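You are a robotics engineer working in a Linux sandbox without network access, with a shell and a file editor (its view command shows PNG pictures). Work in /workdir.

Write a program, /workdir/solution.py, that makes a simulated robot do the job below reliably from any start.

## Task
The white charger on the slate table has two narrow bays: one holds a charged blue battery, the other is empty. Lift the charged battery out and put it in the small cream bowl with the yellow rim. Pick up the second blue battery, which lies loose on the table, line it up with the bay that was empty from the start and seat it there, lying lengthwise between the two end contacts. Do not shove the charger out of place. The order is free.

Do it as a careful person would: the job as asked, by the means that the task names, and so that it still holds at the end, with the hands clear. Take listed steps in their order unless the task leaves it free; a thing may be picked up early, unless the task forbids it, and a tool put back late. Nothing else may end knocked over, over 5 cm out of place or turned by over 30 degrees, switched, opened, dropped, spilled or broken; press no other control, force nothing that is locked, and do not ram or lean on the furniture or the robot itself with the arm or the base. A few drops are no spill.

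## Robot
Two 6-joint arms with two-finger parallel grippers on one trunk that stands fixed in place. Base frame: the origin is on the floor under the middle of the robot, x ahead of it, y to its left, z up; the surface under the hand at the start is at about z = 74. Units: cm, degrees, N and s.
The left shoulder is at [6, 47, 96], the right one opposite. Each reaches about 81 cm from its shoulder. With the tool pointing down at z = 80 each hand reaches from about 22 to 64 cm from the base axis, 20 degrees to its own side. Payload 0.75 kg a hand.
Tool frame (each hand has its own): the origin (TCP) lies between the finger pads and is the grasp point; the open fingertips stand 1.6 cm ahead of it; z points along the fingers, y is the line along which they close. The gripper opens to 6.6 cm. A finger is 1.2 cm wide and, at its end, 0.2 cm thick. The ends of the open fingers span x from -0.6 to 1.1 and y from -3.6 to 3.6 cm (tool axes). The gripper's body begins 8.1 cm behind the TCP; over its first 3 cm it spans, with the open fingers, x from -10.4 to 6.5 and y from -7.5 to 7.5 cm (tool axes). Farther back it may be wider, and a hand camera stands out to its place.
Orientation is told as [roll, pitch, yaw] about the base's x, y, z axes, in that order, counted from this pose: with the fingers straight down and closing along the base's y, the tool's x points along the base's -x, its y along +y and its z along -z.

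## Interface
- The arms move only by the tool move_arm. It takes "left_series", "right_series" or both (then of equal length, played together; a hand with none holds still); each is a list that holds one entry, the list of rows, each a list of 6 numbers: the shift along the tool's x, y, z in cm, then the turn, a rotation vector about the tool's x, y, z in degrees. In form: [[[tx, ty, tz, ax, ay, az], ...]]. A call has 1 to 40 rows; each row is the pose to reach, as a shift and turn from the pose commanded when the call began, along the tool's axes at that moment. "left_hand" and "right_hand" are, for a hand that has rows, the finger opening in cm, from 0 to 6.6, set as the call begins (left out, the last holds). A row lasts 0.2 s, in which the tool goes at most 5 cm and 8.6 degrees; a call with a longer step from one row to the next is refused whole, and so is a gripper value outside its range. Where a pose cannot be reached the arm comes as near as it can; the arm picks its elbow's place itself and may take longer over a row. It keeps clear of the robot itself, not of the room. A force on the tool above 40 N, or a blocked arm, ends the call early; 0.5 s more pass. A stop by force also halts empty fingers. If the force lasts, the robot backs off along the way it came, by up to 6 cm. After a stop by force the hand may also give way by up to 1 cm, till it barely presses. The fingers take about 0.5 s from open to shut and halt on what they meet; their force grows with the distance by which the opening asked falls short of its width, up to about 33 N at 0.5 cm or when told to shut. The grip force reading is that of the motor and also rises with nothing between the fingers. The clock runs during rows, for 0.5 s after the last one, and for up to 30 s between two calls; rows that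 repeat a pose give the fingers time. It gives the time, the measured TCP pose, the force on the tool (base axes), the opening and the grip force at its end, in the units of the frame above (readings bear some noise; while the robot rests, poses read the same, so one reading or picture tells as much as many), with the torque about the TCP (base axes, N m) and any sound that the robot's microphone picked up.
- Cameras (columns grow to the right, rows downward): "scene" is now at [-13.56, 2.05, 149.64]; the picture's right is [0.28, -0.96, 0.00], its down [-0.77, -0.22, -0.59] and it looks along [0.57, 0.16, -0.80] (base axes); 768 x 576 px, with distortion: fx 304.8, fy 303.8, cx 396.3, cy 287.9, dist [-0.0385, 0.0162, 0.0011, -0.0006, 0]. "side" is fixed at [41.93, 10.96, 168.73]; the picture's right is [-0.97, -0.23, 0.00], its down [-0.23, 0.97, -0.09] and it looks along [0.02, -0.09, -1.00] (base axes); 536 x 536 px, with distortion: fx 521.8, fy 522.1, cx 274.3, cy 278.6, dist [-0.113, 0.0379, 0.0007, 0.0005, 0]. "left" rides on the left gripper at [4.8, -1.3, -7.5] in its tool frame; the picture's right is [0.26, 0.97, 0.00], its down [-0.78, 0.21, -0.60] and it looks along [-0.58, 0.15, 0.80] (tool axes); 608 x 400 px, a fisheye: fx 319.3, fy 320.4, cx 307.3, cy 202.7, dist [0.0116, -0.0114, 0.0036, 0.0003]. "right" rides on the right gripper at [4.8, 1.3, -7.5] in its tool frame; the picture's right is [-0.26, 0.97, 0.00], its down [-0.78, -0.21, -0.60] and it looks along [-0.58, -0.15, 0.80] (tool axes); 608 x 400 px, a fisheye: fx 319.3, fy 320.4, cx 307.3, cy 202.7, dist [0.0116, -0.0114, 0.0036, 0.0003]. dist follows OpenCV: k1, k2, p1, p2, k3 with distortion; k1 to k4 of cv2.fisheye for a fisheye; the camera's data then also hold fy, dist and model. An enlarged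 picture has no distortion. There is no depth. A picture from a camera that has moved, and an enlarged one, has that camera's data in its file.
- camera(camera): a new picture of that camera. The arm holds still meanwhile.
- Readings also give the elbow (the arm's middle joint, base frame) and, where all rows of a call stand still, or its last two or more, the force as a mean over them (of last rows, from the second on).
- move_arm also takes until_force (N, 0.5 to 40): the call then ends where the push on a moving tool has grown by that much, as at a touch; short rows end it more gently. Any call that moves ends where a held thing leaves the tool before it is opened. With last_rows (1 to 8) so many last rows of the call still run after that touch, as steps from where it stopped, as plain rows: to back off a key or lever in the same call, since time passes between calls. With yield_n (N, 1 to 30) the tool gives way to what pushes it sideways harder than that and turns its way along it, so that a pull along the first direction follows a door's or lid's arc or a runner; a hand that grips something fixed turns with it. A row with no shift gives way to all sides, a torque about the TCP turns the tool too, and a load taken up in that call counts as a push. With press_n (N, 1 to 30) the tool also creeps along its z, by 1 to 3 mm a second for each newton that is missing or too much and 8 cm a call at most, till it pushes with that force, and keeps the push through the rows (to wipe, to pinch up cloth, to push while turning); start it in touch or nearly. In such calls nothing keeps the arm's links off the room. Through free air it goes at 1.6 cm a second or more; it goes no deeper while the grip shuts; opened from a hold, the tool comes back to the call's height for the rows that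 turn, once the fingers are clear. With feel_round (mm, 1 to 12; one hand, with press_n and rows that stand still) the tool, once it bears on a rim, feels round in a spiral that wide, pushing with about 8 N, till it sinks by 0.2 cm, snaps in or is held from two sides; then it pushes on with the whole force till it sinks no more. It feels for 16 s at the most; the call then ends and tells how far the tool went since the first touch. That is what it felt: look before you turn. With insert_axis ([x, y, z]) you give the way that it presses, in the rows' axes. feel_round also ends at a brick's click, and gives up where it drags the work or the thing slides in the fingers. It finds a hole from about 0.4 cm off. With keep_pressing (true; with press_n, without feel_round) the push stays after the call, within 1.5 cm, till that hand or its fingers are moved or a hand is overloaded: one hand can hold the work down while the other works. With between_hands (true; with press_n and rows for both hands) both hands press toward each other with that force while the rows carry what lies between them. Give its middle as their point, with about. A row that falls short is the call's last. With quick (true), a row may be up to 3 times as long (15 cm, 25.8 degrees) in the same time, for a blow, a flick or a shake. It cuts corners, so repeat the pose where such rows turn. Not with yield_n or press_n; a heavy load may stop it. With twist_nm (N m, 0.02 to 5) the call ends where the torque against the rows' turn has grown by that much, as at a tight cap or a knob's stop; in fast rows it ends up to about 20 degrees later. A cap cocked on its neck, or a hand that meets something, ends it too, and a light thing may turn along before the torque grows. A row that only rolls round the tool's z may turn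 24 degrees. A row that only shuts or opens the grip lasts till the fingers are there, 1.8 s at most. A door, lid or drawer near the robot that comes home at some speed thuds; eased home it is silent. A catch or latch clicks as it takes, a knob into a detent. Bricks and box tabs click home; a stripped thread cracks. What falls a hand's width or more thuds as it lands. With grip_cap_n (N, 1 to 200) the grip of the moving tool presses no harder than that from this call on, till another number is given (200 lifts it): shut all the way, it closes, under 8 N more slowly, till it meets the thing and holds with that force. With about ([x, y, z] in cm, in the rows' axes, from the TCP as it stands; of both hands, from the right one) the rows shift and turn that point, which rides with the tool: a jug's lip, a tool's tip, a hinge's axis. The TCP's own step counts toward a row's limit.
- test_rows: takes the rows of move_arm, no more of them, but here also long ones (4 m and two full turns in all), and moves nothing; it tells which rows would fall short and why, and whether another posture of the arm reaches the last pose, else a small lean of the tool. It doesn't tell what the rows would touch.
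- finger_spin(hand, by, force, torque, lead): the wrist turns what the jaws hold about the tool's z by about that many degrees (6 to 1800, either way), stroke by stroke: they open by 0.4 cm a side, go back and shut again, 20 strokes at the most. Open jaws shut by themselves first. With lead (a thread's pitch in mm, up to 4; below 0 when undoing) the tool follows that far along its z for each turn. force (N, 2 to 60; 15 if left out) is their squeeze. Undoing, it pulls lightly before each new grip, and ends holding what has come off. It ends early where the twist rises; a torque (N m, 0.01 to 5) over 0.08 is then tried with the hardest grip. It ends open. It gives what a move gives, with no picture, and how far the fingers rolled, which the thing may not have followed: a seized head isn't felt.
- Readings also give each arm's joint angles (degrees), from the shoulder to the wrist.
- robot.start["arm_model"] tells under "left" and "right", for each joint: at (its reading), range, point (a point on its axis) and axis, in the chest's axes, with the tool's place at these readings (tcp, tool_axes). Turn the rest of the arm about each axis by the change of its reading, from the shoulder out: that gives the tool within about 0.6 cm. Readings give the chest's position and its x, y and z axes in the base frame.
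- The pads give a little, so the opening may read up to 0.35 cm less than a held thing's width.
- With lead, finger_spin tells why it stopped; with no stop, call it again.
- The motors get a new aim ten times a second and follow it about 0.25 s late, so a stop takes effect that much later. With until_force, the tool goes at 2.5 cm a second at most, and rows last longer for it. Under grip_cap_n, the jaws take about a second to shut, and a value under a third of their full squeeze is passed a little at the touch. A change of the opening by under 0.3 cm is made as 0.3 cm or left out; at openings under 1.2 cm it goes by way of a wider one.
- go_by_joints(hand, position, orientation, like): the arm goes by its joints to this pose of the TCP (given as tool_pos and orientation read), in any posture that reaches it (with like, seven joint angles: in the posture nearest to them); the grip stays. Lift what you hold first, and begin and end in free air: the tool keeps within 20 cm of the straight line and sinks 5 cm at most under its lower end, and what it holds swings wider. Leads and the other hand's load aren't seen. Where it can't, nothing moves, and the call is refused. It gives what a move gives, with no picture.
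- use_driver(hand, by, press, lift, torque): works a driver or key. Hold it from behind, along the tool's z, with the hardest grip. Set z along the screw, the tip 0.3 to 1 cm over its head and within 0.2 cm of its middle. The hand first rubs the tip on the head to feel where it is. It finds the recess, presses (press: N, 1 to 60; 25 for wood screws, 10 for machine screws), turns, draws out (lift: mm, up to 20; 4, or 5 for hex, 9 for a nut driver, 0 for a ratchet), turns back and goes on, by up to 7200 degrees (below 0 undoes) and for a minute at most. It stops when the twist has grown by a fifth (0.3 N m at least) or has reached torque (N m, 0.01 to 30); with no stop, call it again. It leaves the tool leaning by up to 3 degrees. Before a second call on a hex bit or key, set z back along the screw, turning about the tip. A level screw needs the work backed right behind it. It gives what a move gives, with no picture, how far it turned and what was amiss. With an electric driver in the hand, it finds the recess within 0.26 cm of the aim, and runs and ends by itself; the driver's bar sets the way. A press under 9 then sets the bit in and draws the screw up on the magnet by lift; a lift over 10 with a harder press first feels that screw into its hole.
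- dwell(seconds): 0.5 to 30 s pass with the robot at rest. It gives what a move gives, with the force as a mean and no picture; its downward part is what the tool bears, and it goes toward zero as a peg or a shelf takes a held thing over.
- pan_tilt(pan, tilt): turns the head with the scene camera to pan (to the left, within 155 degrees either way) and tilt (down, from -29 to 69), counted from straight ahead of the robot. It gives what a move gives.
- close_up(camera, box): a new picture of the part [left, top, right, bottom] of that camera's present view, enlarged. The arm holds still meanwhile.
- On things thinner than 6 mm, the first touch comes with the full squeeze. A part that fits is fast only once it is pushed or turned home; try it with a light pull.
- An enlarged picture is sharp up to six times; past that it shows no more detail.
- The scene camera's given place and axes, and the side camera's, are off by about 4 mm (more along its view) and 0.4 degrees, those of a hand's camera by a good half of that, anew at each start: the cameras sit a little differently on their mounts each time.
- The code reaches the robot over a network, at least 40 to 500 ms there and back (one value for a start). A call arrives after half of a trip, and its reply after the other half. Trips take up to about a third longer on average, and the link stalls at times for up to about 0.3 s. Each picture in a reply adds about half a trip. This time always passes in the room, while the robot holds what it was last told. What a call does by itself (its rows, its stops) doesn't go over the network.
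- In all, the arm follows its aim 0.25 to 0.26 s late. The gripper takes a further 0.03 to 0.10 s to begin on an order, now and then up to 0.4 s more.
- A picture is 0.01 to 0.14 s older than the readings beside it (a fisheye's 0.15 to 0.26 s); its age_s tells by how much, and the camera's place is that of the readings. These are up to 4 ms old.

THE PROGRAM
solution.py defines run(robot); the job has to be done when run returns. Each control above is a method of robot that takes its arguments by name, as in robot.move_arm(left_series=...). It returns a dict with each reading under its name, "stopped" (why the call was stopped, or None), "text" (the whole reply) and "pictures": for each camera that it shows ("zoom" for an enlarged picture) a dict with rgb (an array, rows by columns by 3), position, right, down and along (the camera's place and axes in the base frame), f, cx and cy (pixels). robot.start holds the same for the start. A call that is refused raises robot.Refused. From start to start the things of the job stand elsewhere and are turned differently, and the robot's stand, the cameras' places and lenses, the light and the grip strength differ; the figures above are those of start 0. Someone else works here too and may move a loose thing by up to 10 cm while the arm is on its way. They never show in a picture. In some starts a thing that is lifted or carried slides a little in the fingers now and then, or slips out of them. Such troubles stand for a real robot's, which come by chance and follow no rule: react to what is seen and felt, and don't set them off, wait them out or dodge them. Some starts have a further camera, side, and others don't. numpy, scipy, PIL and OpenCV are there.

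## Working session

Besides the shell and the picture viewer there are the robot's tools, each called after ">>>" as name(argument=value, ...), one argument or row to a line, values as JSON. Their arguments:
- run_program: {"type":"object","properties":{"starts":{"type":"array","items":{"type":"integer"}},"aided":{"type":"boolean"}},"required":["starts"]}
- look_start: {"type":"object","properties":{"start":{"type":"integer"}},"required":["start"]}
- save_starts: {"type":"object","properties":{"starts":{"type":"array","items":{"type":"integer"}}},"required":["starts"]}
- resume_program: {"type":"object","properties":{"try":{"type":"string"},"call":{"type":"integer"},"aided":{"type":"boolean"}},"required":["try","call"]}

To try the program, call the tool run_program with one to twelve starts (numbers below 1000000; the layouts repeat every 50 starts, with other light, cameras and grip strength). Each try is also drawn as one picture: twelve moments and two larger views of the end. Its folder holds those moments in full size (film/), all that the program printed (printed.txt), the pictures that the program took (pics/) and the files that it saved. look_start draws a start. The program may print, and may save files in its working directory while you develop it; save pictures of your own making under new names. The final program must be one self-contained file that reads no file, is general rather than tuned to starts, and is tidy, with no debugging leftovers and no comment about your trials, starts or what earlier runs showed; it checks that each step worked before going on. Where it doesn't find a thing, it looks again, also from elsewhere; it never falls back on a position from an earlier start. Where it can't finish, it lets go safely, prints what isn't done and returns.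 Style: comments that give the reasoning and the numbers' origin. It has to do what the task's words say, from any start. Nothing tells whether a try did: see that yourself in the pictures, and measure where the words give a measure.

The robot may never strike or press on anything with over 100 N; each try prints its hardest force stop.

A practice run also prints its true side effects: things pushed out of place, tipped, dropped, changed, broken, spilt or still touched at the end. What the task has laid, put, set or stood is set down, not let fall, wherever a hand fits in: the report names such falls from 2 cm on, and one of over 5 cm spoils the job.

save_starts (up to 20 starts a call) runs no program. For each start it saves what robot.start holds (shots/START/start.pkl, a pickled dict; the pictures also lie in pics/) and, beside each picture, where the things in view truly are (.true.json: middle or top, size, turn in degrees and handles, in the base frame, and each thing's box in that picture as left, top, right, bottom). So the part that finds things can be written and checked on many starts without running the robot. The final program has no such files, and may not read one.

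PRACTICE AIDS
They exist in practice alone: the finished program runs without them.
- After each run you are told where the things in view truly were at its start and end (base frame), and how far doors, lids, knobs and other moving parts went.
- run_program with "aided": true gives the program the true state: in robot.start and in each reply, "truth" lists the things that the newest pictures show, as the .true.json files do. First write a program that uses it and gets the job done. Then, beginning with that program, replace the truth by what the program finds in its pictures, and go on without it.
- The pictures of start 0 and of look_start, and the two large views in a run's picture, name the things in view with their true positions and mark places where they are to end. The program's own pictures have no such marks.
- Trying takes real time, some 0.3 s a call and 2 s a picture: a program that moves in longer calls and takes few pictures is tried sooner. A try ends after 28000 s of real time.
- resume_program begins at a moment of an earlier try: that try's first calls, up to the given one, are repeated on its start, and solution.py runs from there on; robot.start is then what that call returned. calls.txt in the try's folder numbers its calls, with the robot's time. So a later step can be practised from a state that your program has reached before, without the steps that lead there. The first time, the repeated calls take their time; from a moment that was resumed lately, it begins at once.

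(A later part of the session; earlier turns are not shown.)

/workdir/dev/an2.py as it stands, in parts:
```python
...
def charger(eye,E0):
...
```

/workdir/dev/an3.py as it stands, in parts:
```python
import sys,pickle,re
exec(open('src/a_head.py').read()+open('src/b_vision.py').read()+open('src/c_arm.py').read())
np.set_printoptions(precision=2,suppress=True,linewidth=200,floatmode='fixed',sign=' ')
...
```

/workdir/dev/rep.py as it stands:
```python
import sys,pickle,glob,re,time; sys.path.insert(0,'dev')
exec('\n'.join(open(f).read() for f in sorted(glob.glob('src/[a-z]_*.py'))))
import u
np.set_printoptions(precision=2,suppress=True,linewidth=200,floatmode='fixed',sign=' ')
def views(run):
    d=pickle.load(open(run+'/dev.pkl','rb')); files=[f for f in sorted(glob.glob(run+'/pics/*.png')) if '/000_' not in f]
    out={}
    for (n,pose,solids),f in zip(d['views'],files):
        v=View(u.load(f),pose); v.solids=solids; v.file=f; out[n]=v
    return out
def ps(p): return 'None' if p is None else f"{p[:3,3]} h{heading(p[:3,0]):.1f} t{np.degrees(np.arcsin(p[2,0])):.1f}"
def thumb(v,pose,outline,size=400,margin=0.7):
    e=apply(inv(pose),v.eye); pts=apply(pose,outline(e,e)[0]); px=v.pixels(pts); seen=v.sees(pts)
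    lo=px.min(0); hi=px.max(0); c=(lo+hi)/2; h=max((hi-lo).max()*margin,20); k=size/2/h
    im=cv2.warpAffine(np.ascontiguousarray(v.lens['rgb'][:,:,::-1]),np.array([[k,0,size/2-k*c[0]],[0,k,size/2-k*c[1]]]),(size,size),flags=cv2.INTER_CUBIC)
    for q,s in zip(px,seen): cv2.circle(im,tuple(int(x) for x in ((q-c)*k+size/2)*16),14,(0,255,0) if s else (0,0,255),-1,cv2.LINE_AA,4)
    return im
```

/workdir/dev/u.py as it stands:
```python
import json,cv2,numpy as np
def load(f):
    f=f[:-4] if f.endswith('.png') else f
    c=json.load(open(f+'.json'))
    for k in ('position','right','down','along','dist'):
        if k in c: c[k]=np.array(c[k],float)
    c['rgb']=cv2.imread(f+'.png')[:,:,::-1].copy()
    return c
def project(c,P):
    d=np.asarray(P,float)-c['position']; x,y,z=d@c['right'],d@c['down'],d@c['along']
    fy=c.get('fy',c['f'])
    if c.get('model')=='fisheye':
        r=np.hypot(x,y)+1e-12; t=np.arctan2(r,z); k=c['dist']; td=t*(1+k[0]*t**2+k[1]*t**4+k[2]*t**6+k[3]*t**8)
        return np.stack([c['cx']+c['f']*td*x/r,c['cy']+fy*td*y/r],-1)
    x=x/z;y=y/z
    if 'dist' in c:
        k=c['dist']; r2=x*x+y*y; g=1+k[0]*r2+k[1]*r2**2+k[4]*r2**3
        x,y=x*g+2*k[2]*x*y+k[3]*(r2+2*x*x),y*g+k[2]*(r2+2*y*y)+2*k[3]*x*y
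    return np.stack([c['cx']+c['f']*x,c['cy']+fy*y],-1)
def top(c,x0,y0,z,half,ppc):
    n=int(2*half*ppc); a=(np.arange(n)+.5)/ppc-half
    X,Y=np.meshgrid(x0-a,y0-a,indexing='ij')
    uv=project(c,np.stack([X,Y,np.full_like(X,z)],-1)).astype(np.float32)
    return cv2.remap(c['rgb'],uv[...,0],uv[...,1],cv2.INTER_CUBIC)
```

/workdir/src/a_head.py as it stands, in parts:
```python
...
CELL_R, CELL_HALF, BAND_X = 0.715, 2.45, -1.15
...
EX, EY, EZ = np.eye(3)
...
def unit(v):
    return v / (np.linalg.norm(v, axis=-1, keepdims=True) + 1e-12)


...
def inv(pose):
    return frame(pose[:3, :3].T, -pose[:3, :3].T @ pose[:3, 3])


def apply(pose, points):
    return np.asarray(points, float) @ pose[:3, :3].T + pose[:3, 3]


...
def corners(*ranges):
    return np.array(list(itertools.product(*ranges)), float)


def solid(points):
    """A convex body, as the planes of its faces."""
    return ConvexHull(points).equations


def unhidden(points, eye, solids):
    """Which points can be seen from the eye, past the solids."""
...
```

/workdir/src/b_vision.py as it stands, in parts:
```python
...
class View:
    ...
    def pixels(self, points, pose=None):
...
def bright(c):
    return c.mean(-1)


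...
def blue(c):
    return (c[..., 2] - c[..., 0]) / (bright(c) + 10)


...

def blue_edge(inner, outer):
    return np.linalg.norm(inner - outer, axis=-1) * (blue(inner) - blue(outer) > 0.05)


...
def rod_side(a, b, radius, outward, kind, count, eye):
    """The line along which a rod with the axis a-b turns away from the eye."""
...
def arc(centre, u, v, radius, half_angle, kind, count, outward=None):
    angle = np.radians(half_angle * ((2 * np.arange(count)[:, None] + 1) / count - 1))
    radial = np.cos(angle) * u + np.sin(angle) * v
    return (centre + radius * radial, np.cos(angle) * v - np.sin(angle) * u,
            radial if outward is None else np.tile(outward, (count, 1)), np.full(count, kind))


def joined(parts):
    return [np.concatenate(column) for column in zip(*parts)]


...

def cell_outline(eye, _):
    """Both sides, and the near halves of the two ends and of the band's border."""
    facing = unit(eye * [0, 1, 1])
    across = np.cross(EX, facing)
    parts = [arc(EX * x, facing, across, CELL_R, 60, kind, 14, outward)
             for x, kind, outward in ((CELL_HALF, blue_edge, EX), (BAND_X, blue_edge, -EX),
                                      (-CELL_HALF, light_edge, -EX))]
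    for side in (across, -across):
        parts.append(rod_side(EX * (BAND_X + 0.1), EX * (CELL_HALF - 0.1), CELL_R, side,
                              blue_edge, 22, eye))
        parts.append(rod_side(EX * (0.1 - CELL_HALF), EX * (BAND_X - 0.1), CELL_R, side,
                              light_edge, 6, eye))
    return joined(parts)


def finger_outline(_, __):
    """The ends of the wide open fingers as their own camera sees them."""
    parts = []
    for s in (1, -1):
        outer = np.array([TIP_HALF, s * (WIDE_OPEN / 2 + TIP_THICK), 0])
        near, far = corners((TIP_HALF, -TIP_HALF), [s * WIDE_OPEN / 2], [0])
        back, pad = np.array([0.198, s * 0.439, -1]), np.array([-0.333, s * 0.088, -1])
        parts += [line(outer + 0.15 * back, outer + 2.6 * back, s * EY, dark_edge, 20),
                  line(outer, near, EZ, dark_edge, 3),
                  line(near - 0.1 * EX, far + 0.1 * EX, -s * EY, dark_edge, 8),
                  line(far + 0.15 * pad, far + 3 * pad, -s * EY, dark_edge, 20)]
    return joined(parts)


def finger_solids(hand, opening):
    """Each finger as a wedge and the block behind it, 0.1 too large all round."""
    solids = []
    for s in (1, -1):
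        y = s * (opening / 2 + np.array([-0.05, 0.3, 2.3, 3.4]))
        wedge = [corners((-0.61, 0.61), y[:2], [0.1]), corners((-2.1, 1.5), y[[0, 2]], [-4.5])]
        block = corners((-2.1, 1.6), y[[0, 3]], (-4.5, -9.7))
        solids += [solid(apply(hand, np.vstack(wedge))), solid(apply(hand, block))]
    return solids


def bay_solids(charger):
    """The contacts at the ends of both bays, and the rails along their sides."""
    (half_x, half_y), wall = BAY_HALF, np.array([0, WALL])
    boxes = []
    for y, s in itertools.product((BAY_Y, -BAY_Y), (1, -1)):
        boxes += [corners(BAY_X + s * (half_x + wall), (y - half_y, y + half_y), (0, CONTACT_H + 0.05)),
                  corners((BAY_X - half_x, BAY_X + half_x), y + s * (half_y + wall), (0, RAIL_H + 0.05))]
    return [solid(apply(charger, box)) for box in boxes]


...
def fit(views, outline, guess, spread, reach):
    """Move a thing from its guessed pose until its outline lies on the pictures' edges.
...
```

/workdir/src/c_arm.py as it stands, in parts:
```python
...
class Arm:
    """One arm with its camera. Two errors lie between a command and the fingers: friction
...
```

View /tmp/a.png

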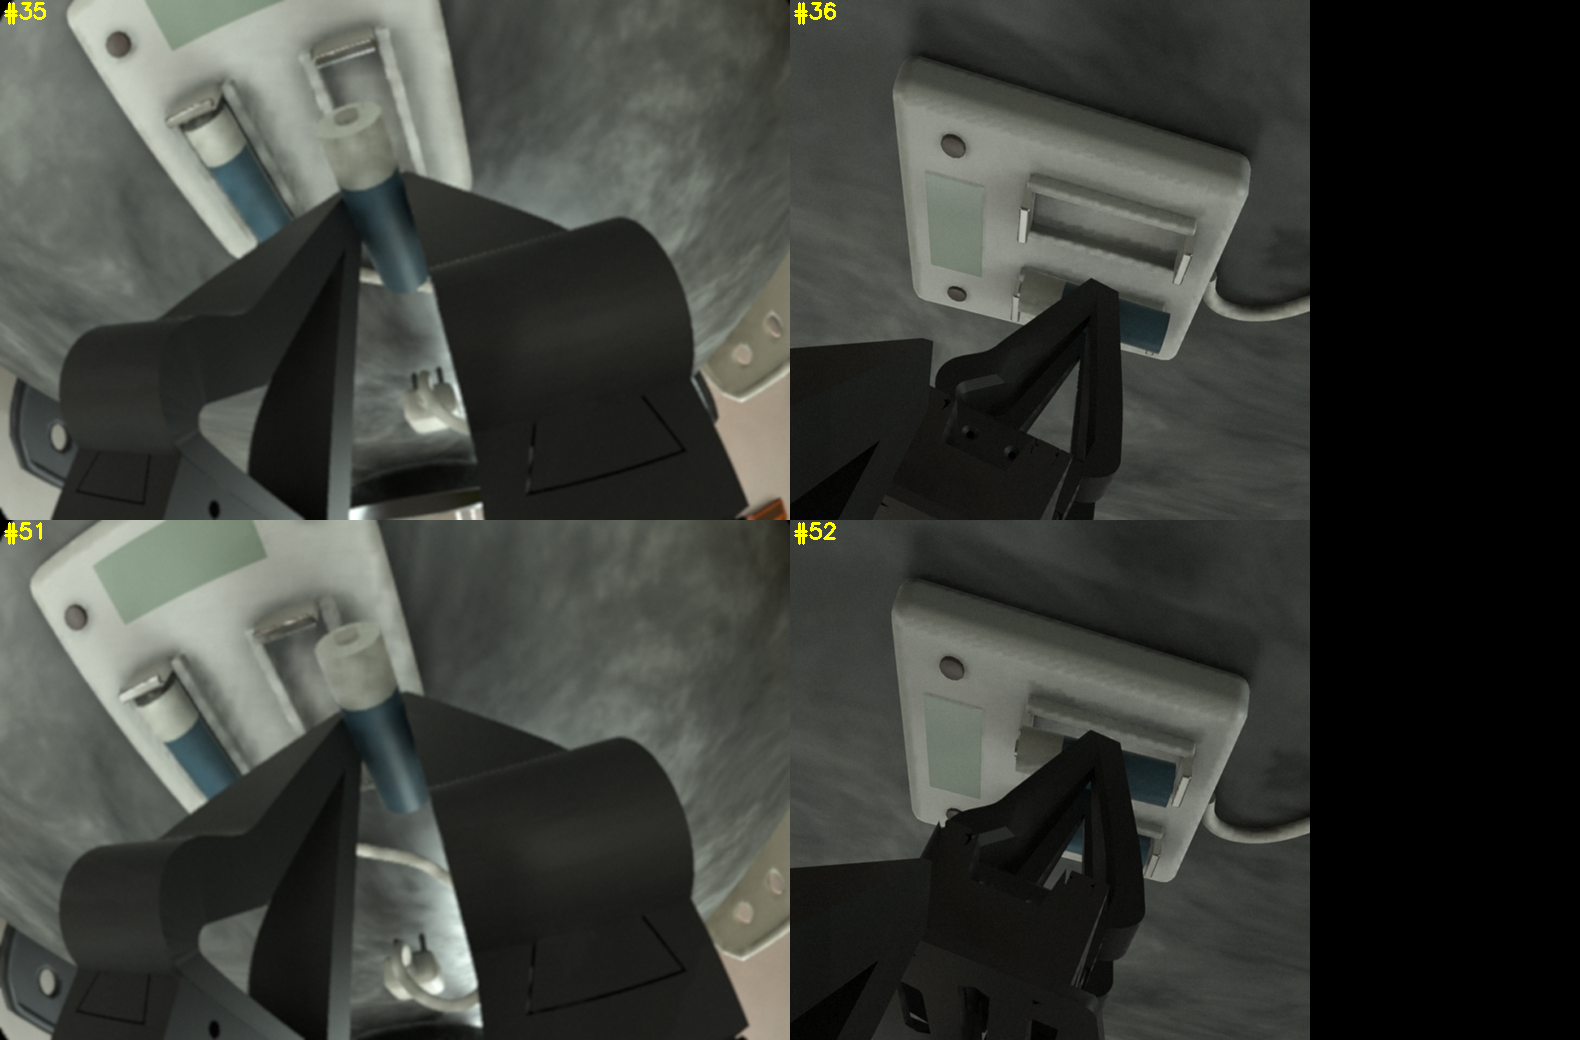

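```bash
cd /workdir && grep -n "TROUBLE\|SURVEY\|CARRY" runs/008_start7/dev.txt | cut -c1-120; sed -n '545,698p' runs/008_start7/dev.txt | grep -v "correct left\|truth" | cut -c1-170
```

```text
5:   1.1 SURVEY
19:  15.1 TROUBLE Trouble('there is not one cell in a bay and one on the table')
20:  15.1 SURVEY
34:  26.6 CARRY loose
158: 113.6 TROUBLE Trouble('the held cell cannot be made out')
159: 113.6 SURVEY
174: 132.1 CARRY loose
339: 236.9 TROUBLE Trouble('the cell does not go into the bay')
340: 236.9 SURVEY
355: 255.1 CARRY loose
512: 349.0 TROUBLE Trouble('the held cell cannot be made out')
513: 349.0 SURVEY
528: 366.5 CARRY loose
602: 417.9 CARRY charged
643: 465.4 CARRY charged
684: 512.9 SURVEY
 381.3     fit#243 cell 83/98 [ 30.65   0.21  73.96] h122.1 t-4.3 moved [ 0.02 -0.15 -0.01  0.03  0.04  0.19]
 383.1   inch right err [ 0.08  0.18  0.20  0.61 -0.18 -0.03] 
 384.2   inch right err [-0.10 -0.09 -0.16 -0.20  0.41 -0.02] 
 385.4   inch right err [ 0.06 -0.10 -0.21 -0.15 -0.05  0.15] 
 387.0   inch right err [ 0.04  0.12  0.12  0.78  0.27  0.17] 
 387.0     fit#248 cell 74/98 [ 30.54   0.28  73.94] h122.3 t-4.0 moved [ 0.01 -0.14 -0.00  0.24  0.16  0.15]
 388.4   inch right err [-0.06 -0.03  0.00  0.41  0.60  0.04] 
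 388.4     fit#250 cell 77/98 [ 30.49   0.27  73.94] h122.2 t-4.0 moved [-0.05 -0.02  0.01  0.04  0.02 -0.09]
 389.6   set_fingers right 0 -> 1.26 F 32.4 
 392.4   move right err [-0.03  0.01 -0.04  0.13 -0.00 -0.18] 
 392.4     fit#253 cell 30/45 [ 30.44   0.30  75.79] h121.7 t-12.9 moved [-0.26  0.45 -0.35  7.66  4.62 -0.41]
 392.4   check_hold held [-0.13 -0.02 -0.00] axis [-0.91 -0.01  0.42] open 1.26 
 392.4 SEAT loose right
 404.4   travel right to [45.77 -2.95 79.86] err [ 0.18  0.09  0.20  0.32 -0.25 -0.18] q [ 55  51  59 -25  59  59] 
 404.4     fit#256 cell 22/52 [45.78 -2.86 80.12] h-1.7 t-5.2 moved [-0.04  0.03  0.01 -0.13 -0.52 -1.24]
 404.4   check_hold held [-0.13 -0.02 -0.00] axis [-0.91 -0.01  0.42] open 1.26 
 404.4     fit#257 charger 151/160 [44.35 -5.22 76.02] h-0.2 t0.1 moved [ 0.02 -0.05  0.02 -0.09 -0.14  0.07]
 404.4     fit#257 cell 36/57 [46.10 -3.31 79.71] h2.5 t-0.5 moved [ 0.28 -0.42 -0.41 -0.05  0.77 -2.09]
 404.4   correct right by [ 0.03 -0.42 -0.41 -0.03  0.75  2.91] off [-0.81  0.16  0.35  1.99 -3.11  3.02] shift [-1.02 -1.46 -0.24] 
 404.4   watch in bay frame [ 0.21 -0.33  2.99] h2.7 t-0.5 
 406.7   move right err [-0.17 -0.23 -0.16 -0.07  0.62 -0.02] 
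 408.1   inch right err [ 0.02  0.23 -0.13  0.71 -0.10  0.01] 
 409.4   inch right err [-0.03  0.11 -0.18  0.33  0.06 -0.05] 
 410.6   inch right err [-0.00 -0.16 -0.19 -0.43 -0.08 -0.10] 
 410.6     fit#262 cell 20/49 [45.73 -3.12 78.03] h-0.5 t-5.2 moved [ 0.10  0.02 -0.10 -0.01 -0.71 -0.07]
 410.6   check_hold held [-0.13 -0.02 -0.00] axis [-0.91 -0.01  0.42] open 1.26 
 410.6     fit#263 charger 132/137 [44.32 -5.14 75.98] h-0.3 t-0.1 moved [-0.01  0.03 -0.02  0.16  0.06 -0.03]
 410.6     fit#263 cell 42/55 [45.84 -2.96 78.26] h0.5 t-0.3 moved [-0.04  0.18  0.13  0.00  0.42  0.89]
 410.6   correct right by [-0.04  0.18  0.13 -0.00  0.42  0.89] off [-0.79  0.05  0.30  2.66 -3.12  1.80] shift [-0.91 -1.43 -0.19] 
 410.6   watch in bay frame [-0.04  0.02  1.54] h0.8 t-0.3 
 412.9   inch right err [ 0.01  0.15  0.05  0.25 -0.23 -0.06] 
 412.9     fit#265 cell 32/47 [46.02 -2.90 76.60] h-1.4 t-3.8 moved [  0.87  -0.06  -0.28  -0.48 -14.26  -1.76]
 412.9   check_hold held [-0.13 -0.09  0.30] axis [-0.88 -0.04  0.48] open 1.26 
 412.9     fit#266 charger 105/114 [44.33 -5.18 76.00] h-0.3 t0.1 moved [ 0.00 -0.01  0.00  0.09 -0.10 -0.00]
 412.9     fit#266 cell 35/41 [45.92 -2.72 77.00] h1.6 t-1.5 moved [ 0.16  0.42  0.38  0.14 -2.33  3.02]
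 412.9   correct right by [-0.10  0.18  0.40  0.21 -2.33  3.02] off [-0.49 -0.00  0.35  0.66 -5.26  0.58] shift [-1.56 -1.98 -0.20] 
 412.9   watch in bay frame [ 0.03  0.25  0.28] h1.9 t-1.5 
 414.3   set_fingers right 2.3 -> 2.28 F 0.1 
 417.9   move right err [-0.02  0.18  0.07  0.13  0.06  0.18] 
 417.9     fit#269 charger 170/176 [44.35 -5.18 76.01] h-0.2 t-0.2 moved [ 0.02 -0.01  0.01 -0.22  0.22  0.02]
 417.9     cells#269 ['[47.31 -3.19 76.72] h180.0 t0.0 L0.98', '[47.34 -7.43 76.72] h180.0 t0.0 L0.93']
 417.9     fit#269 cell 57/98 [45.92 -3.16 76.76] h-3.0 t-0.8 moved [-0.09  0.04  0.04 -0.00  0.84 -3.01]
 417.9     fit#269 cell 56/67 [45.90 -7.24 76.66] h-1.7 t-1.0 moved [-0.13  0.18 -0.05  0.00  0.98 -1.69]
 417.9 CARRY charged
 417.9   plan None 
 417.9   plan right grip axis [-0.97  0.00  0.26] pitch 15 roll 0 
 424.8   travel left to [  36.00   36.00  104.00] err [ 0.06 -0.01 -0.02 -0.07 -0.14 -0.22] q [20 -6 98 -2 89 17] 
 424.8 PICK charged right
 426.1   set_fingers right 1.9 -> 1.86 F 0.1 
 428.0   travel right to [44.26 -7.15 82.41] err [-0.02  0.09  0.17  0.29 -0.18 -0.06] q [ 51  46  60 -12  70  56] 
 428.0     fit#273 cell 62/90 [46.74 -7.79 76.94] h-2.1 t6.1 moved [-0.14 -0.05  0.28 -0.26 -7.43 -0.14]
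 431.2   move right err [-0.20 -0.08 -0.33 -0.47  0.41  0.01] 
 431.2     fit#275 cell 59/70 [46.32 -7.49 76.79] h-0.8 t7.0 moved [ 0.06  0.03 -0.10  0.44 -0.92 -3.63]
 433.2   move right err [-0.04 -0.09 -0.00 -0.15  0.54  0.01] 
 433.2     fit#277 cell 63/70 [46.14 -7.48 76.75] h-0.6 t5.1 moved [-0.18  0.01 -0.03  0.45  1.92 -4.83]
 434.8   inch right err [-0.22  0.18 -0.07  0.46 -1.19 -0.37] 
 436.4   inch right err [-0.07 -0.33 -0.27 -0.75 -1.71 -0.05] 
 438.0   inch right err [-0.03  0.06 -0.27  0.33 -1.94 -0.02] 
 439.8   inch right err [ 0.01  0.12  0.06  0.49 -2.78 -0.23] 
 439.8     fit#282 cell 58/71 [46.05 -7.47 76.65] h0.3 t4.9 moved [-0.09  0.01 -0.10  0.35  0.14 -4.04]
 441.8   inch right err [ 0.02  0.01  0.11 -0.28 -2.70 -0.05] 
 441.8     fit#284 cell 67/69 [46.04 -7.48 76.68] h0.0 t4.6 moved [-0.26 -0.02  0.01  0.42  0.30 -5.24]
 442.9   set_fingers right 0 -> 1.26 F 32.9 
 445.8   move right err [ 0.12  0.05  0.09  0.00 -0.18  0.14] 
 445.8     fit#287 cell 19/52 [45.62 -7.37 79.03] h-1.6 t-9.8 moved [-0.04  0.01  0.10 -0.38 -3.43 -1.67]
 445.8   check_hold held [-0.18  0.00  0.13] axis [-0.95 -0.00  0.31] open 1.26 
 445.8 LAY_DOWN charged right
 457.9   travel right to [30.11 -0.19 76.59] err [-0.24 -0.18 -0.31 -0.41  0.17  0.17] q [ 57  47  73  19  59 -76] 
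 457.9     fit#290 cell 33/48 [29.81 -0.15 76.11] h119.5 t-3.7 moved [-0.20  0.47 -0.10 12.71  7.15 -0.71]
 457.9   check_hold held [-0.16 -0.06  0.23] axis [-0.93 -0.02  0.37] open 1.26 
 460.6   move right err [ 0.04  0.04  0.01 -0.19 -0.06  0.18] 
 461.8   set_fingers right 2.3 -> 2.28 F 0.0 
 465.4   move right err [-0.03 -0.21 -0.36 -0.52 -0.09  0.31] 
 465.4     cells#294 ['[30.61 -0.56 74.52] h120.0 t0.0 L0.87']
 465.4     fit#294 cell 91/98 [ 30.47   0.02  73.54] h120.2 t-4.2 moved [-0.14  0.59 -0.98 -3.60 -2.08  0.20]
 465.4     fit#294 cell 73/98 [ 29.78   1.25  73.33] h-59.8 t3.8 moved [-0.04  0.11 -0.12  0.28  0.16  0.02]
 465.4 CARRY charged
 465.4   plan left grip axis [ 1.00 -0.00 -0.09] pitch 5 roll 0 
 473.0   travel right to [ 36.00 -36.00 104.00] err [ 0.15 -0.09 -0.16 -0.10  0.11  0.17] q [22 -3 93 -1 94 21] 
 473.0 PICK charged left
 474.0   set_fingers left 3.0 -> 3.0 F 0.0 
 479.6   travel left to [ 29.98   0.87  79.06] err [-0.00 -0.26 -0.01 -0.24  0.21 -0.04] q [63 39 81 -2 52  0] 
 479.6     cells#298 ['[ 29.92   1.26  73.54] h128.0 t0.0 L0.81']
 479.6     fit#298 cell 98/98 [ 29.76   1.24  74.47] h122.1 t-3.1 moved [-0.17 -0.01  0.92 -2.41 -1.88 -5.93]
 479.6     fit#298 cell 72/80 [ 29.06   2.35  74.43] h-58.1 t2.8 moved [-0.01  0.01  0.03  0.24  0.14 -0.12]
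 482.3   move left err [ 0.16 -0.01 -0.05 -0.06 -0.19 -0.04] 
 482.3     fit#300 cell 85/98 [ 29.76   1.26  74.58] h122.0 t-2.1 moved [ 0.00  0.02  0.11  0.77  0.47 -0.12]
 484.3   move left err [-0.21  0.10  0.06 -0.01  0.39 -0.15] 
 484.3     fit#302 cell 86/98 [ 29.76   1.24  74.57] h121.9 t-1.4 moved [ 0.13 -0.23 -0.00  0.73  0.31 -5.01]
 486.1   inch left err [-0.02 -0.14  0.15 -1.26 -0.41  0.43] 
 487.3   inch left err [ 0.02  0.07 -0.02 -0.57 -0.44  0.10] 
 488.4   inch left err [-0.02  0.02 -0.02 -0.57 -0.44  0.00] 
 490.2   inch left err [-0.05 -0.07 -0.08 -0.91 -0.66  0.12] 
 490.2     fit#307 cell 78/98 [ 29.77   1.24  74.56] h122.1 t-1.2 moved [ 0.14 -0.22 -0.00  0.15  0.10  0.16]
 491.4   set_fingers left 0 -> 1.26 F 32.6 
 494.2   move left err [ 0.15 -0.22  0.33 -0.39 -0.32 -0.56] 
 494.2     fit#310 cell 32/42 [ 29.81   1.08  77.06] h118.1 t-17.3 moved [-0.06  0.10  0.37 -2.64 -2.53 -3.20]
 494.2   check_hold held [ 0.04  0.01 -0.45] axis [ 0.99  0.06  0.16] open 1.26 
 494.2 PUT_IN_BOWL charged left
 504.2   travel left to [ 40.27  19.51  82.16] err [ 0.04  0.06  0.03 -0.06 -0.11  0.23] q [  43   25  100  -12   52 -110] 
 504.2     fit#313 cell 32/41 [ 40.28  19.55  82.55] h19.9 t-2.3 moved [-0.00 -0.01 -0.09 -0.82  2.23 -0.31]
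 504.2   check_hold held [ 0.02  0.01 -0.36] axis [ 0.98  0.06  0.20] open 1.26 
 504.2     bowl#314 [ 40.75  19.75  74.00] h0.0 t0.0
 508.0   travel left to [ 40.79  19.78  75.26] err [ 0.14 -0.17  0.22 -0.33 -0.23  0.03] q [  44   33  102  -18   41 -104] 
 509.3   set_fingers left 2.3 -> 2.28 F 0.1 
 512.9   move left err [-0.23  0.02 -0.03 -0.03  0.56  0.46] 
 512.9     cells#318 ['[ 40.79  19.57  75.83] h24.0 t0.0 L0.97']
 512.9     fit#318 cell 90/98 [ 40.82  19.50  75.12] h23.8 t-1.4 moved [ 0.03 -0.06 -0.71 -0.59  1.32 -0.21]
 512.9     fit#318 cell 68/98 [ 42.01  20.02  75.05] h-156.5 t1.3 moved [ 0.01 -0.01 -0.04  0.07 -0.18 -0.32]
 512.9 SURVEY
 521.6   travel left to [  36.00   36.00  104.00] err [ 0.14 -0.08 -0.15  0.29  0.26 -0.42] q [21 -6 98 -2 90 17] 
 521.6     fit#321 charger 170/170 [44.58 -5.24 75.67] h-0.3 t0.3 moved [ 0.18 -0.04 -0.33  0.11 -0.30 -0.31]
 521.6     bowl#321 [ 40.25  19.50  74.00] h0.0 t0.0
 527.8   travel left to [ 46.73   8.12  90.54] err [ 0.06  0.19 -0.15  0.21 -0.19  0.29] q [ 34  32  76  31  57 -74] 
 527.8     fit#323 charger 197/200 [44.31 -5.20 75.99] h-0.4 t0.2 moved [-0.01  0.02 -0.01 -0.01 -0.18 -0.06]
 527.8     cells#323 ['[47.31 -3.24 76.72] h180.0 t0.0 L0.98']
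 527.8     fit#323 cell 66/98 [45.94 -3.20 76.66] h-0.5 t-0.7 moved [-0.07  0.04 -0.06 -0.00  0.69 -0.52]
 527.8     cells#321 ['[47.43 -3.25 74.72] h0.0 t0.0 L0.90', '[ 42.53  20.21  74.72] h-156.0 t0.0 L0.59']
 527.8   survey charger [44.32 -5.22 76.00] h-0.3 t0.0 bowl [ 40.25  19.50  74.00] h0.0 t0.0 loose [45.94 -3.20 76.66] h-0.5 t-0.7 charged [ 41.94  20.00  75.52] h-156.0 
 533.2   travel left to [  36.00   36.00  104.00] err [-0.02 -0.03  0.03 -0.03  0.08  0.22] q [20 -6 98 -2 89 17] 
```

```bash
cd /workdir && cat > dev/t_fing.py <<'E'
exec(open('dev/rep.py').read())
import json
V=views('runs/008_start7')
txt=open('runs/008_start7/dev.txt').read()
print([l for l in txt.splitlines() if 'finger' in l and 'fit#' in l])
for n in (33,35,51,313):
    v=V[n]; im=np.ascontiguousarray(v.lens['rgb'][:,:,::-1]).astype(float)
    im=(255*(im/255)**0.55).astype(np.uint8)
    V[n].g=cv2.resize(im[40:300,170:430] if n!=313 else im[40:300,180:440],None,fx=3,fy=3,interpolation=cv2.INTER_CUBIC)
cv2.imwrite('/tmp/a.png',np.vstack([np.hstack([V[33].g,V[35].g]),np.hstack([V[51].g,V[313].g])]))
E
python3 dev/t_fing.py; sed -n 1,60p runs/008_start7/dev.txt | cut -c1-200 | grep -v truth
```

```text
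['   1.1     fit#2 finger 100/102 [ 38.90  14.73  94.29] h180.0 t0.5 moved [-0.03  0.31 -0.38 -0.06 -0.02  0.03]', '   1.1     fit#3 finger 83/102 [ 41.21 -30.15  97.79] h180.0 t0.5 moved [ 0.03 -0.29 -0.12 -0.05 -0.05 -0.19]']
   1.1     fit#2 finger 100/102 [ 38.90  14.73  94.29] h180.0 t0.5 moved [-0.03  0.31 -0.38 -0.06 -0.02  0.03]
   1.1     fit#3 finger 83/102 [ 41.21 -30.15  97.79] h180.0 t0.5 moved [ 0.03 -0.29 -0.12 -0.05 -0.05 -0.19]
   1.1 SURVEY
   5.0   travel left to [  36.00   36.00  104.00] err [ 0.18  0.09 -0.51  0.39  0.76 -0.27] q [20 -6 99  0 88 20] 
   8.1   travel right to [ 36.00 -36.00 104.00] err [ 0.03  0.08 -0.29 -0.50  0.73  0.05] q [20 -6 98  0 89 20] 
   8.9     fit#9 charger 170/170 [44.52 -5.19 75.75] h-0.3 t0.2 moved [ 0.12  0.01 -0.25 -0.05 -0.17 -0.30]
   8.9     bowl#9 [ 40.25  19.50  74.00] h0.0 t0.0
  15.1   travel left to [ 46.73   8.17  90.54] err [-0.04 -0.01 -0.08  0.22  0.15  0.26] q [ 34  31  78  33  56 -71] 
  15.1     fit#11 charger 199/200 [43.81 -4.48 75.15] h-4.3 t1.6 moved [-0.09 -0.91 -0.85  1.62 -1.78  1.74]
  15.1   correct left by [ 0.52 -0.69  0.85 -1.71  1.70  3.96] off [-0.25 -0.07  0.05  1.70 -1.13  3.08] shift [-0.30  0.29  0.01] 
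  15.1     cells#11 ['[47.29 -7.40 76.72] h180.0 t0.0 L0.95']
  15.1     fit#11 cell 54/70 [45.96 -6.63 77.11] h1.6 t1.5 moved [-0.03  0.78  0.40 -0.00 -1.53  1.59]
  15.1     cells#9 ['[ 35.88 -32.78  74.72] h-100.0 t0.0 L0.95', '[47.35 -7.49 74.72] h0.0 t0.0 L0.90']
  15.1 TROUBLE Trouble('there is not one cell in a bay and one on the table')
  15.1 SURVEY
  20.5   travel left to [  36.00   36.00  104.00] err [-0.19 -0.01 -0.14  0.12  0.28 -0.14] q [21 -6 98 -2 90 17] 
  20.5     fit#14 charger 170/170 [44.53 -5.19 75.75] h-0.3 t0.1 moved [ 0.13  0.01 -0.25 -0.02 -0.15 -0.30]
  20.5     bowl#14 [ 40.25  19.50  74.00] h0.0 t0.0
  26.6   travel left to [ 46.74   8.16  90.54] err [ 0.01 -0.03  0.06 -0.17 -0.06 -0.15] q [ 34  32  76  31  58 -74] 
  26.6     fit#16 charger 199/200 [44.41 -5.20 76.02] h-0.2 t0.2 moved [ 0.08 -0.02  0.02 -0.06 -0.16  0.10]
  26.6   correct left by [-0.08  0.02 -0.02  0.06  0.16 -0.10] off [-0.25 -0.06  0.05  1.71 -0.93  3.07] shift [-0.25  0.27  0.01] 
  26.6     cells#16 ['[47.32 -7.42 76.72] h180.0 t0.0 L0.95']
  26.6     fit#16 cell 57/68 [45.90 -7.17 76.71] h-2.4 t-1.6 moved [-0.12  0.25 -0.01  0.00  1.58 -2.36]
  26.6     cells#14 ['[ 35.90 -32.80  74.72] h-100.0 t0.0 L0.95', '[47.40 -7.49 74.72] h0.0 t0.0 L0.92']
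  26.6   survey charger [44.33 -5.17 76.00] h-0.3 t0.0 bowl [ 40.25  19.50  74.00] h0.0 t0.0 loose [ 35.90 -32.80  74.72] h-100.0 t0.0 charged [45.90 -7.17 76.71] h-2.4 t-1.6 missing set() 
  26.6 CARRY loose
  26.6   plan right grip axis [-0.98  0.00  0.17] pitch 10 roll 0 
  26.6     fit#17 charger 196/200 [44.31 -5.15 76.00] h-0.3 t-0.0 moved [-0.02  0.02 -0.00  0.04  0.00  0.00]
  26.6   correct left by [ 0.02 -0.02  0.00 -0.04 -0.00 -0.00] off [-0.25 -0.05  0.05  1.75 -0.95  3.04] shift [-0.24  0.27  0.01] 
  33.1   travel right to [ 46.66 -18.72  90.84] err [-0.01 -0.12  0.01 -0.34 -0.03  0.08] q [ 22  22  93  36  57 -85] 
  33.1     fit#19 charger 198/200 [43.32 -6.18 74.06] h1.5 t-1.1 moved [-0.59  2.20 -1.94 -4.47  1.01  1.54]
  33.1   correct right by [ 1.02  1.00  1.94  4.46 -1.03 -1.84] off [-0.65 -0.16  0.07  5.20 -1.69 -2.35] shift [-0.55 -1.26 -0.09] 
  33.1 PICK loose right
  34.3   set_fingers right 3.0 -> 3.0 F 0.1 
  45.8   travel right to [ 36.10 -31.67  80.26] err [-0.09 -0.05 -0.00 -0.04  0.18 -0.35] q [ 33  19 115 -14  55 141] 
  45.8     cells#23 ['[ 36.22 -32.85  74.72] h-100.0 t0.0 L0.98']
  45.8     fit#23 cell 97/98 [ 36.19 -32.94  74.44] h-101.3 t0.2 moved [-0.03 -0.09 -0.27 -0.23  0.04 -1.26]
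  45.8     fit#23 cell 72/98 [ 35.89 -34.38  74.20] h79.0 t-1.5 moved [-0.05 -0.17 -0.25 -1.25  0.25  0.23]
  49.0   move right err [ 0.08 -0.15  0.02 -0.13 -0.22 -0.15] 
  49.0     fit#25 cell 95/98 [ 36.16 -32.99  74.44] h-101.0 t0.4 moved [-0.03 -0.05 -0.00 -0.14  0.03  0.30]
  51.0   move right err [ 0.06  0.01  0.09  0.35 -0.17  0.01] 
  51.0     fit#27 cell 80/98 [ 36.15 -33.05  74.44] h-101.0 t0.6 moved [-0.01 -0.06 -0.01 -0.20  0.04 -0.05]
  52.6   inch right err [-0.00  0.03 -0.03  0.45 -0.04 -0.01] 
  54.4   inch right err [ 0.00 -0.12 -0.02 -0.26 -0.04 -0.19] 
  54.4     fit#30 cell 74/98 [ 36.16 -33.03  74.48] h-101.5 t0.1 moved [ 0.01  0.01  0.04  0.44 -0.09 -0.46]
  55.6   set_fingers right 0 -> 1.26 F 33.1 
```

View /tmp/a.png

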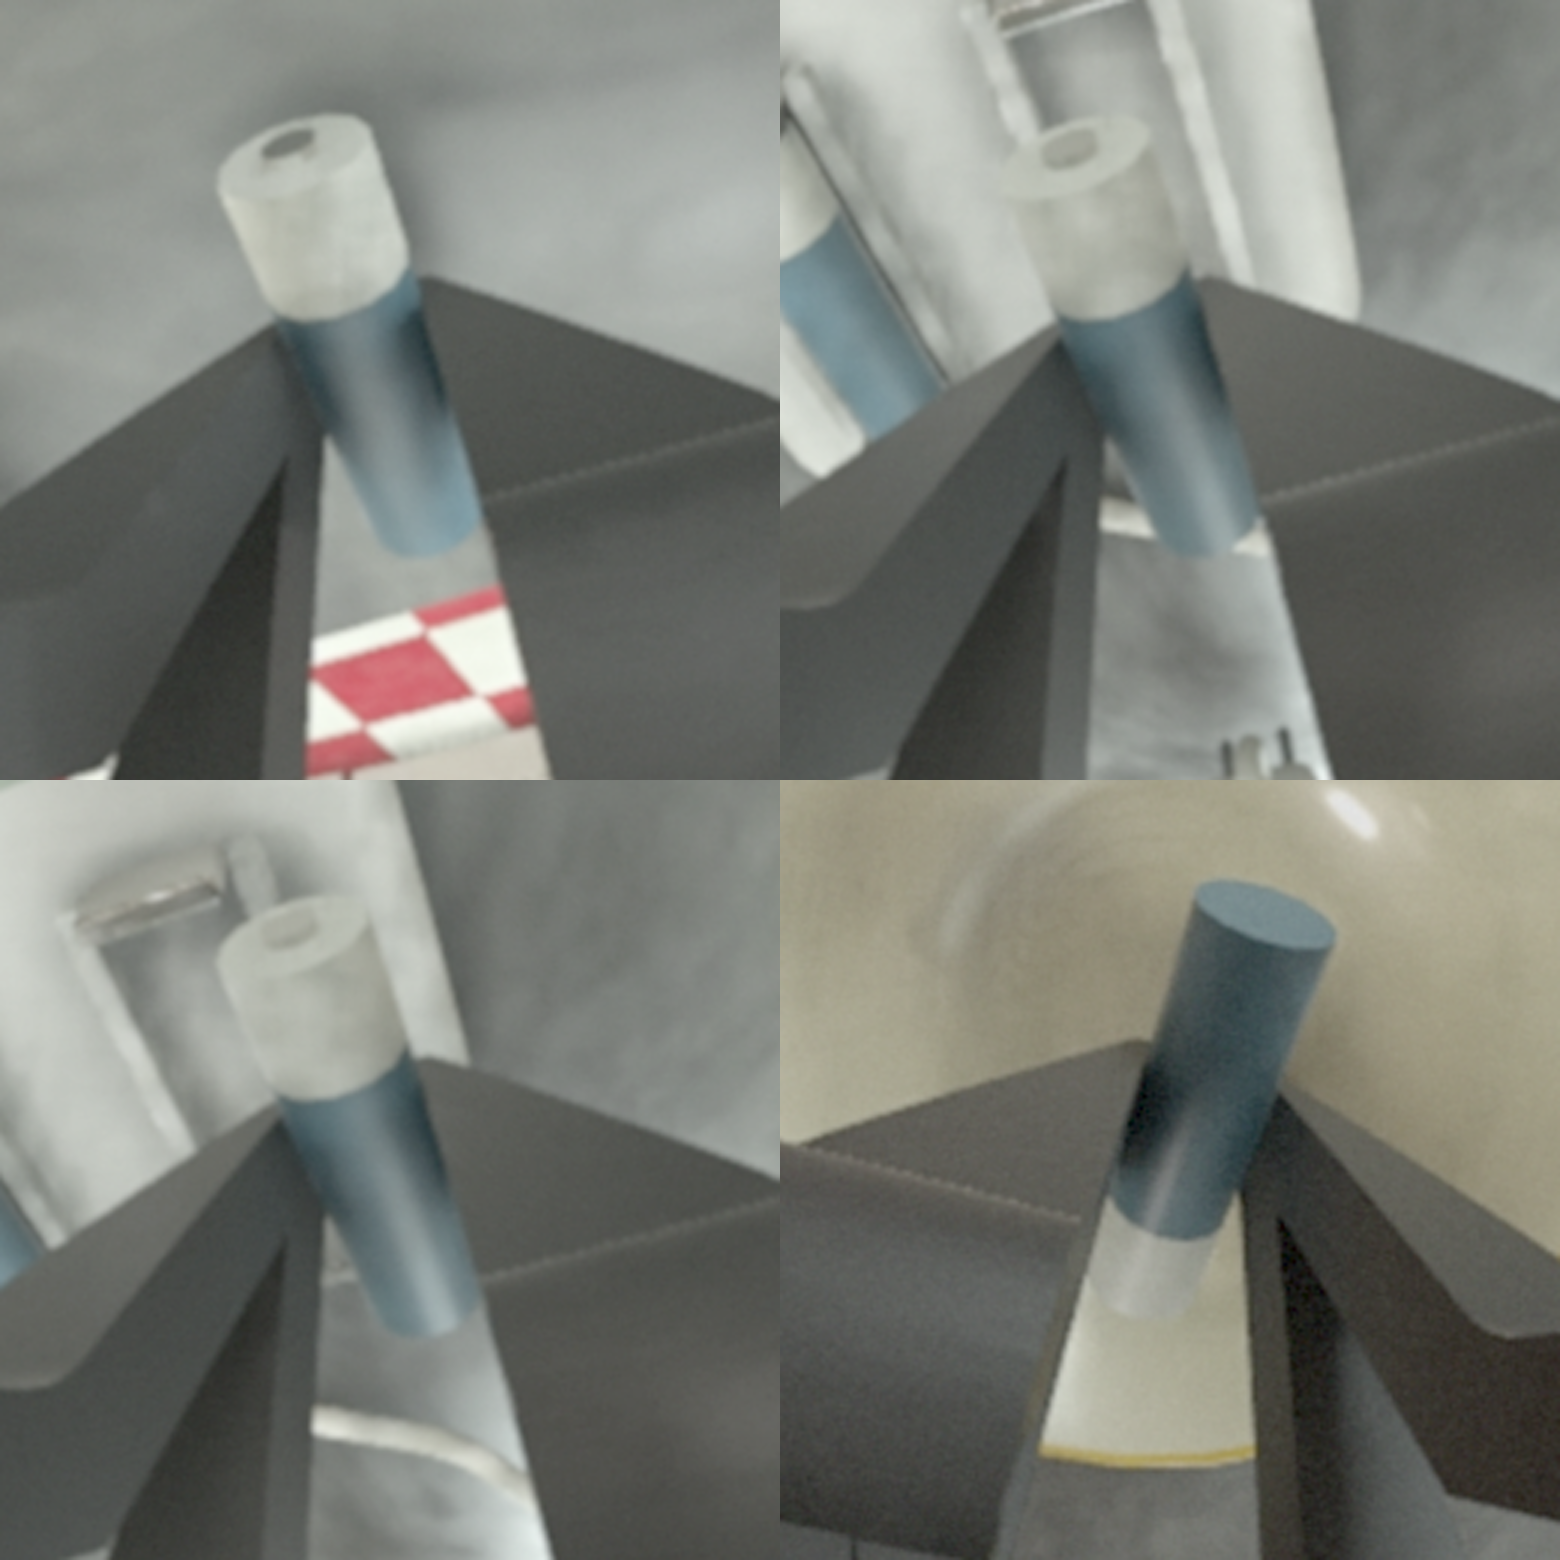

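```bash
cd /workdir && cp -r src dev/src_v1 && python3 - <<'E'
import re
p='src/b_vision.py'; s=open(p).read()
old=s[s.index('def cell_outline'):s.index('def finger_outline')]
new='''def cell_outline(eye, first_eye):
    """Both sides, the near half of the band's border, and of each end the half that
    stands against the background: the far one if the end's face is in sight."""
    facing = unit(eye * [0, 1, 1])
    across = np.cross(EX, facing)
    parts = [arc(EX * BAND_X, facing, across, CELL_R, 60, blue_edge, 14, -EX)]
    for s, kind in ((1, blue_edge), (-1, band_edge)):
        half = -facing if s * first_eye[0] > CELL_HALF else facing
        parts.append(arc(s * EX * CELL_HALF, half, across, CELL_R, 60, kind, 14, s * EX))
    for side in (across, -across):
        parts.append(rod_side(EX * (BAND_X + 0.1), EX * (CELL_HALF - 0.1), CELL_R, side,
                              blue_edge, 22, eye))
        parts.append(rod_side(EX * (0.1 - CELL_HALF), EX * (BAND_X - 0.1), CELL_R, side,
                              band_edge, 6, eye))
    return joined(parts)


'''
s=s.replace(old,new)
s=s.replace('''def blue_edge(inner, outer):''','''def band_edge(inner, outer):
    """The cell's white band: brighter than the table, and creamier than the charger."""
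    brighter = bright(outer) < 0.85 * bright(inner)
    return np.linalg.norm(inner - outer, axis=-1) * (brighter | (blue(outer) - blue(inner) > 0.015))


def blue_edge(inner, outer):''')
old=s[s.index('def finger_solids'):s.index('def bay_solids')]
new='''def finger_solids(hand, opening):
    """Each finger as a wedge, and the block behind it."""
    solids = []
    for s in (1, -1):
        y = s * (opening / 2 + np.array([0, 0.2, 0.35, 2.3, 3.4]))
        wedge = [corners((-0.55, 0.55), y[[0, 1]], [0.05]), corners((-2.05, 1.45), y[[2, 3]], [-4.5])]
        block = corners((-2.1, 1.6), y[[2, 4]], (-4.5, -9.7))
        solids += [solid(apply(hand, np.vstack(wedge))), solid(apply(hand, block))]
    return solids


'''
s=s.replace(old,new)
open(p,'w').write(s)
E
grep -o '"name": "rech[^}]*' shots/7/pics/000_scene.true.json | head -3; python3 -c "
import json;d=json.load(open('shots/7/pics/000_scene.true.json'));print(d)" | cut -c1-1500
cat > dev/t_sol.py <<'E'
exec(open('dev/rep.py').read())
V=views('runs/008_start7')
import pickle
st=pickle.load(open('shots/7/start.pkl','rb'))
class Rb: pass
arms={n:Arm(None,n,dict(st)) for n in('left','right')}
# hand from camera: use finger fit
for n,name in((2,'left'),(3,'right')):
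    v=V[n]; v.solids=[]; a=arms[name]
    hand,hits,_=fit([v],finger_outline,v.pose@inv(a.camera),[0.2,0.2,0.25,0.3,0.3,0.3],0.8); a.camera=inv(hand)@v.pose; print(name,hits,a.camera[:3,3])
pickle.dump({k:a.camera for k,a in arms.items()},open('/tmp/cams.pkl','wb'))
def overlay(v,solids,mid,k=3):
    im=np.ascontiguousarray(v.lens['rgb'][:,:,::-1]).astype(float); im=(255*(im/255)**0.55).astype(np.uint8)
    im=cv2.resize(im,None,fx=k,fy=k,interpolation=cv2.INTER_CUBIC)
    g=corners(np.linspace(-1.5,1.5,900),np.linspace(-1.2,1.2,700),[1]); pts=apply(v.pose,unit(g)*60)
    hid=~unhidden(pts,v.eye,solids); px=((v.pixels(pts)+.5)*k-.5).reshape(900,700,2); hid=hid.reshape(900,700)
    e=hid[1:,1:]!=hid[:-1,1:]; e|=hid[1:,1:]!=hid[1:,:-1]
    for q in px[1:,1:][e]: cv2.circle(im,(int(q[0]),int(q[1])),1,(0,0,255),-1)
    return im
ims=[]
for n,name,op in((33,'right',1.43),(313,'left',1.43),(27,'right',3.0),(277,'right',1.86)):
    v=V[n]; hand=v.pose@inv(arms[name].camera)
    ims.append(overlay(v,finger_solids(hand,op),None,2)[100:800,200:1000])
cv2.imwrite('/tmp/a.png',np.vstack([np.hstack(ims[:2]),np.hstack(ims[2:])]))
E
python3 dev/t_sol.py
```

```text
"name": "rechargeable cell", "centre": [46.2, -7.1, 76.7], "size": [1.4, 4.9, 1.4], "yaw": -90.0, "tilt": 9, "foot_top_z": [75.9, 77.5], "box": [432, 288, 439, 307]
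"name": "rechargeable cell", "centre": [36.5, -32.7, 74.7], "size": [1.4, 4.9, 1.4], "yaw": 169.0, "tilt": 0, "foot_top_z": [74.0, 75.4], "box": [543, 338, 568, 348]
{'time_s': 0.0, 'things': [{'name': 'rechargeable cell', 'centre': [46.2, -7.1, 76.7], 'size': [1.4, 4.9, 1.4], 'yaw': -90.0, 'tilt': 9, 'foot_top_z': [75.9, 77.5], 'box': [432, 288, 439, 307]}, {'name': 'small mixing bowl', 'centre': [40.5, 19.8, 76.8], 'size': [15.0, 15.0, 5.6], 'yaw': 65.0, 'tilt': 0, 'foot_top_z': [74.0, 79.6], 'box': [275, 282, 345, 341]}, {'name': 'rechargeable cell', 'centre': [36.5, -32.7, 74.7], 'size': [1.4, 4.9, 1.4], 'yaw': 169.0, 'tilt': 0, 'foot_top_z': [74.0, 75.4], 'box': [543, 338, 568, 348]}, {'name': 'left charger bay', 'top': [46.2, -2.8, 76.0], 'size': [1.7, 5.3], 'yaw': -90.0}, {'name': 'cell charger', 'centre': [44.6, -5.0, 75.6], 'size': [10.0, 11.7, 3.2], 'yaw': -90.0, 'tilt': 0, 'foot_top_z': [74.0, 77.2], 'box': [403, 287, 449, 332]}, {'name': 'cell charger cord', 'centre': [57.6, -3.4, 77.2], 'corners': [[64.9, -5.1, 77.2], [59.0, 0.6, 78.9], [50.5, -5.0, 75.0], [51.3, -6.9, 74.5]], 'top_z': 82.0, 'box': [401, 240, 435, 287]}, {'name': 'cell charger plug', 'centre': [68.0, -5.0, 76.1], 'size': [3.6, 4.0, 4.3], 'yaw': -90.0, 'tilt': 1, 'foot_top_z': [74.0, 78.3], 'box': [418, 224, 432, 242]}]}
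left 100 [ 4.48 -1.56 -9.54]
right 83 [ 4.48  1.62 -9.19]
```

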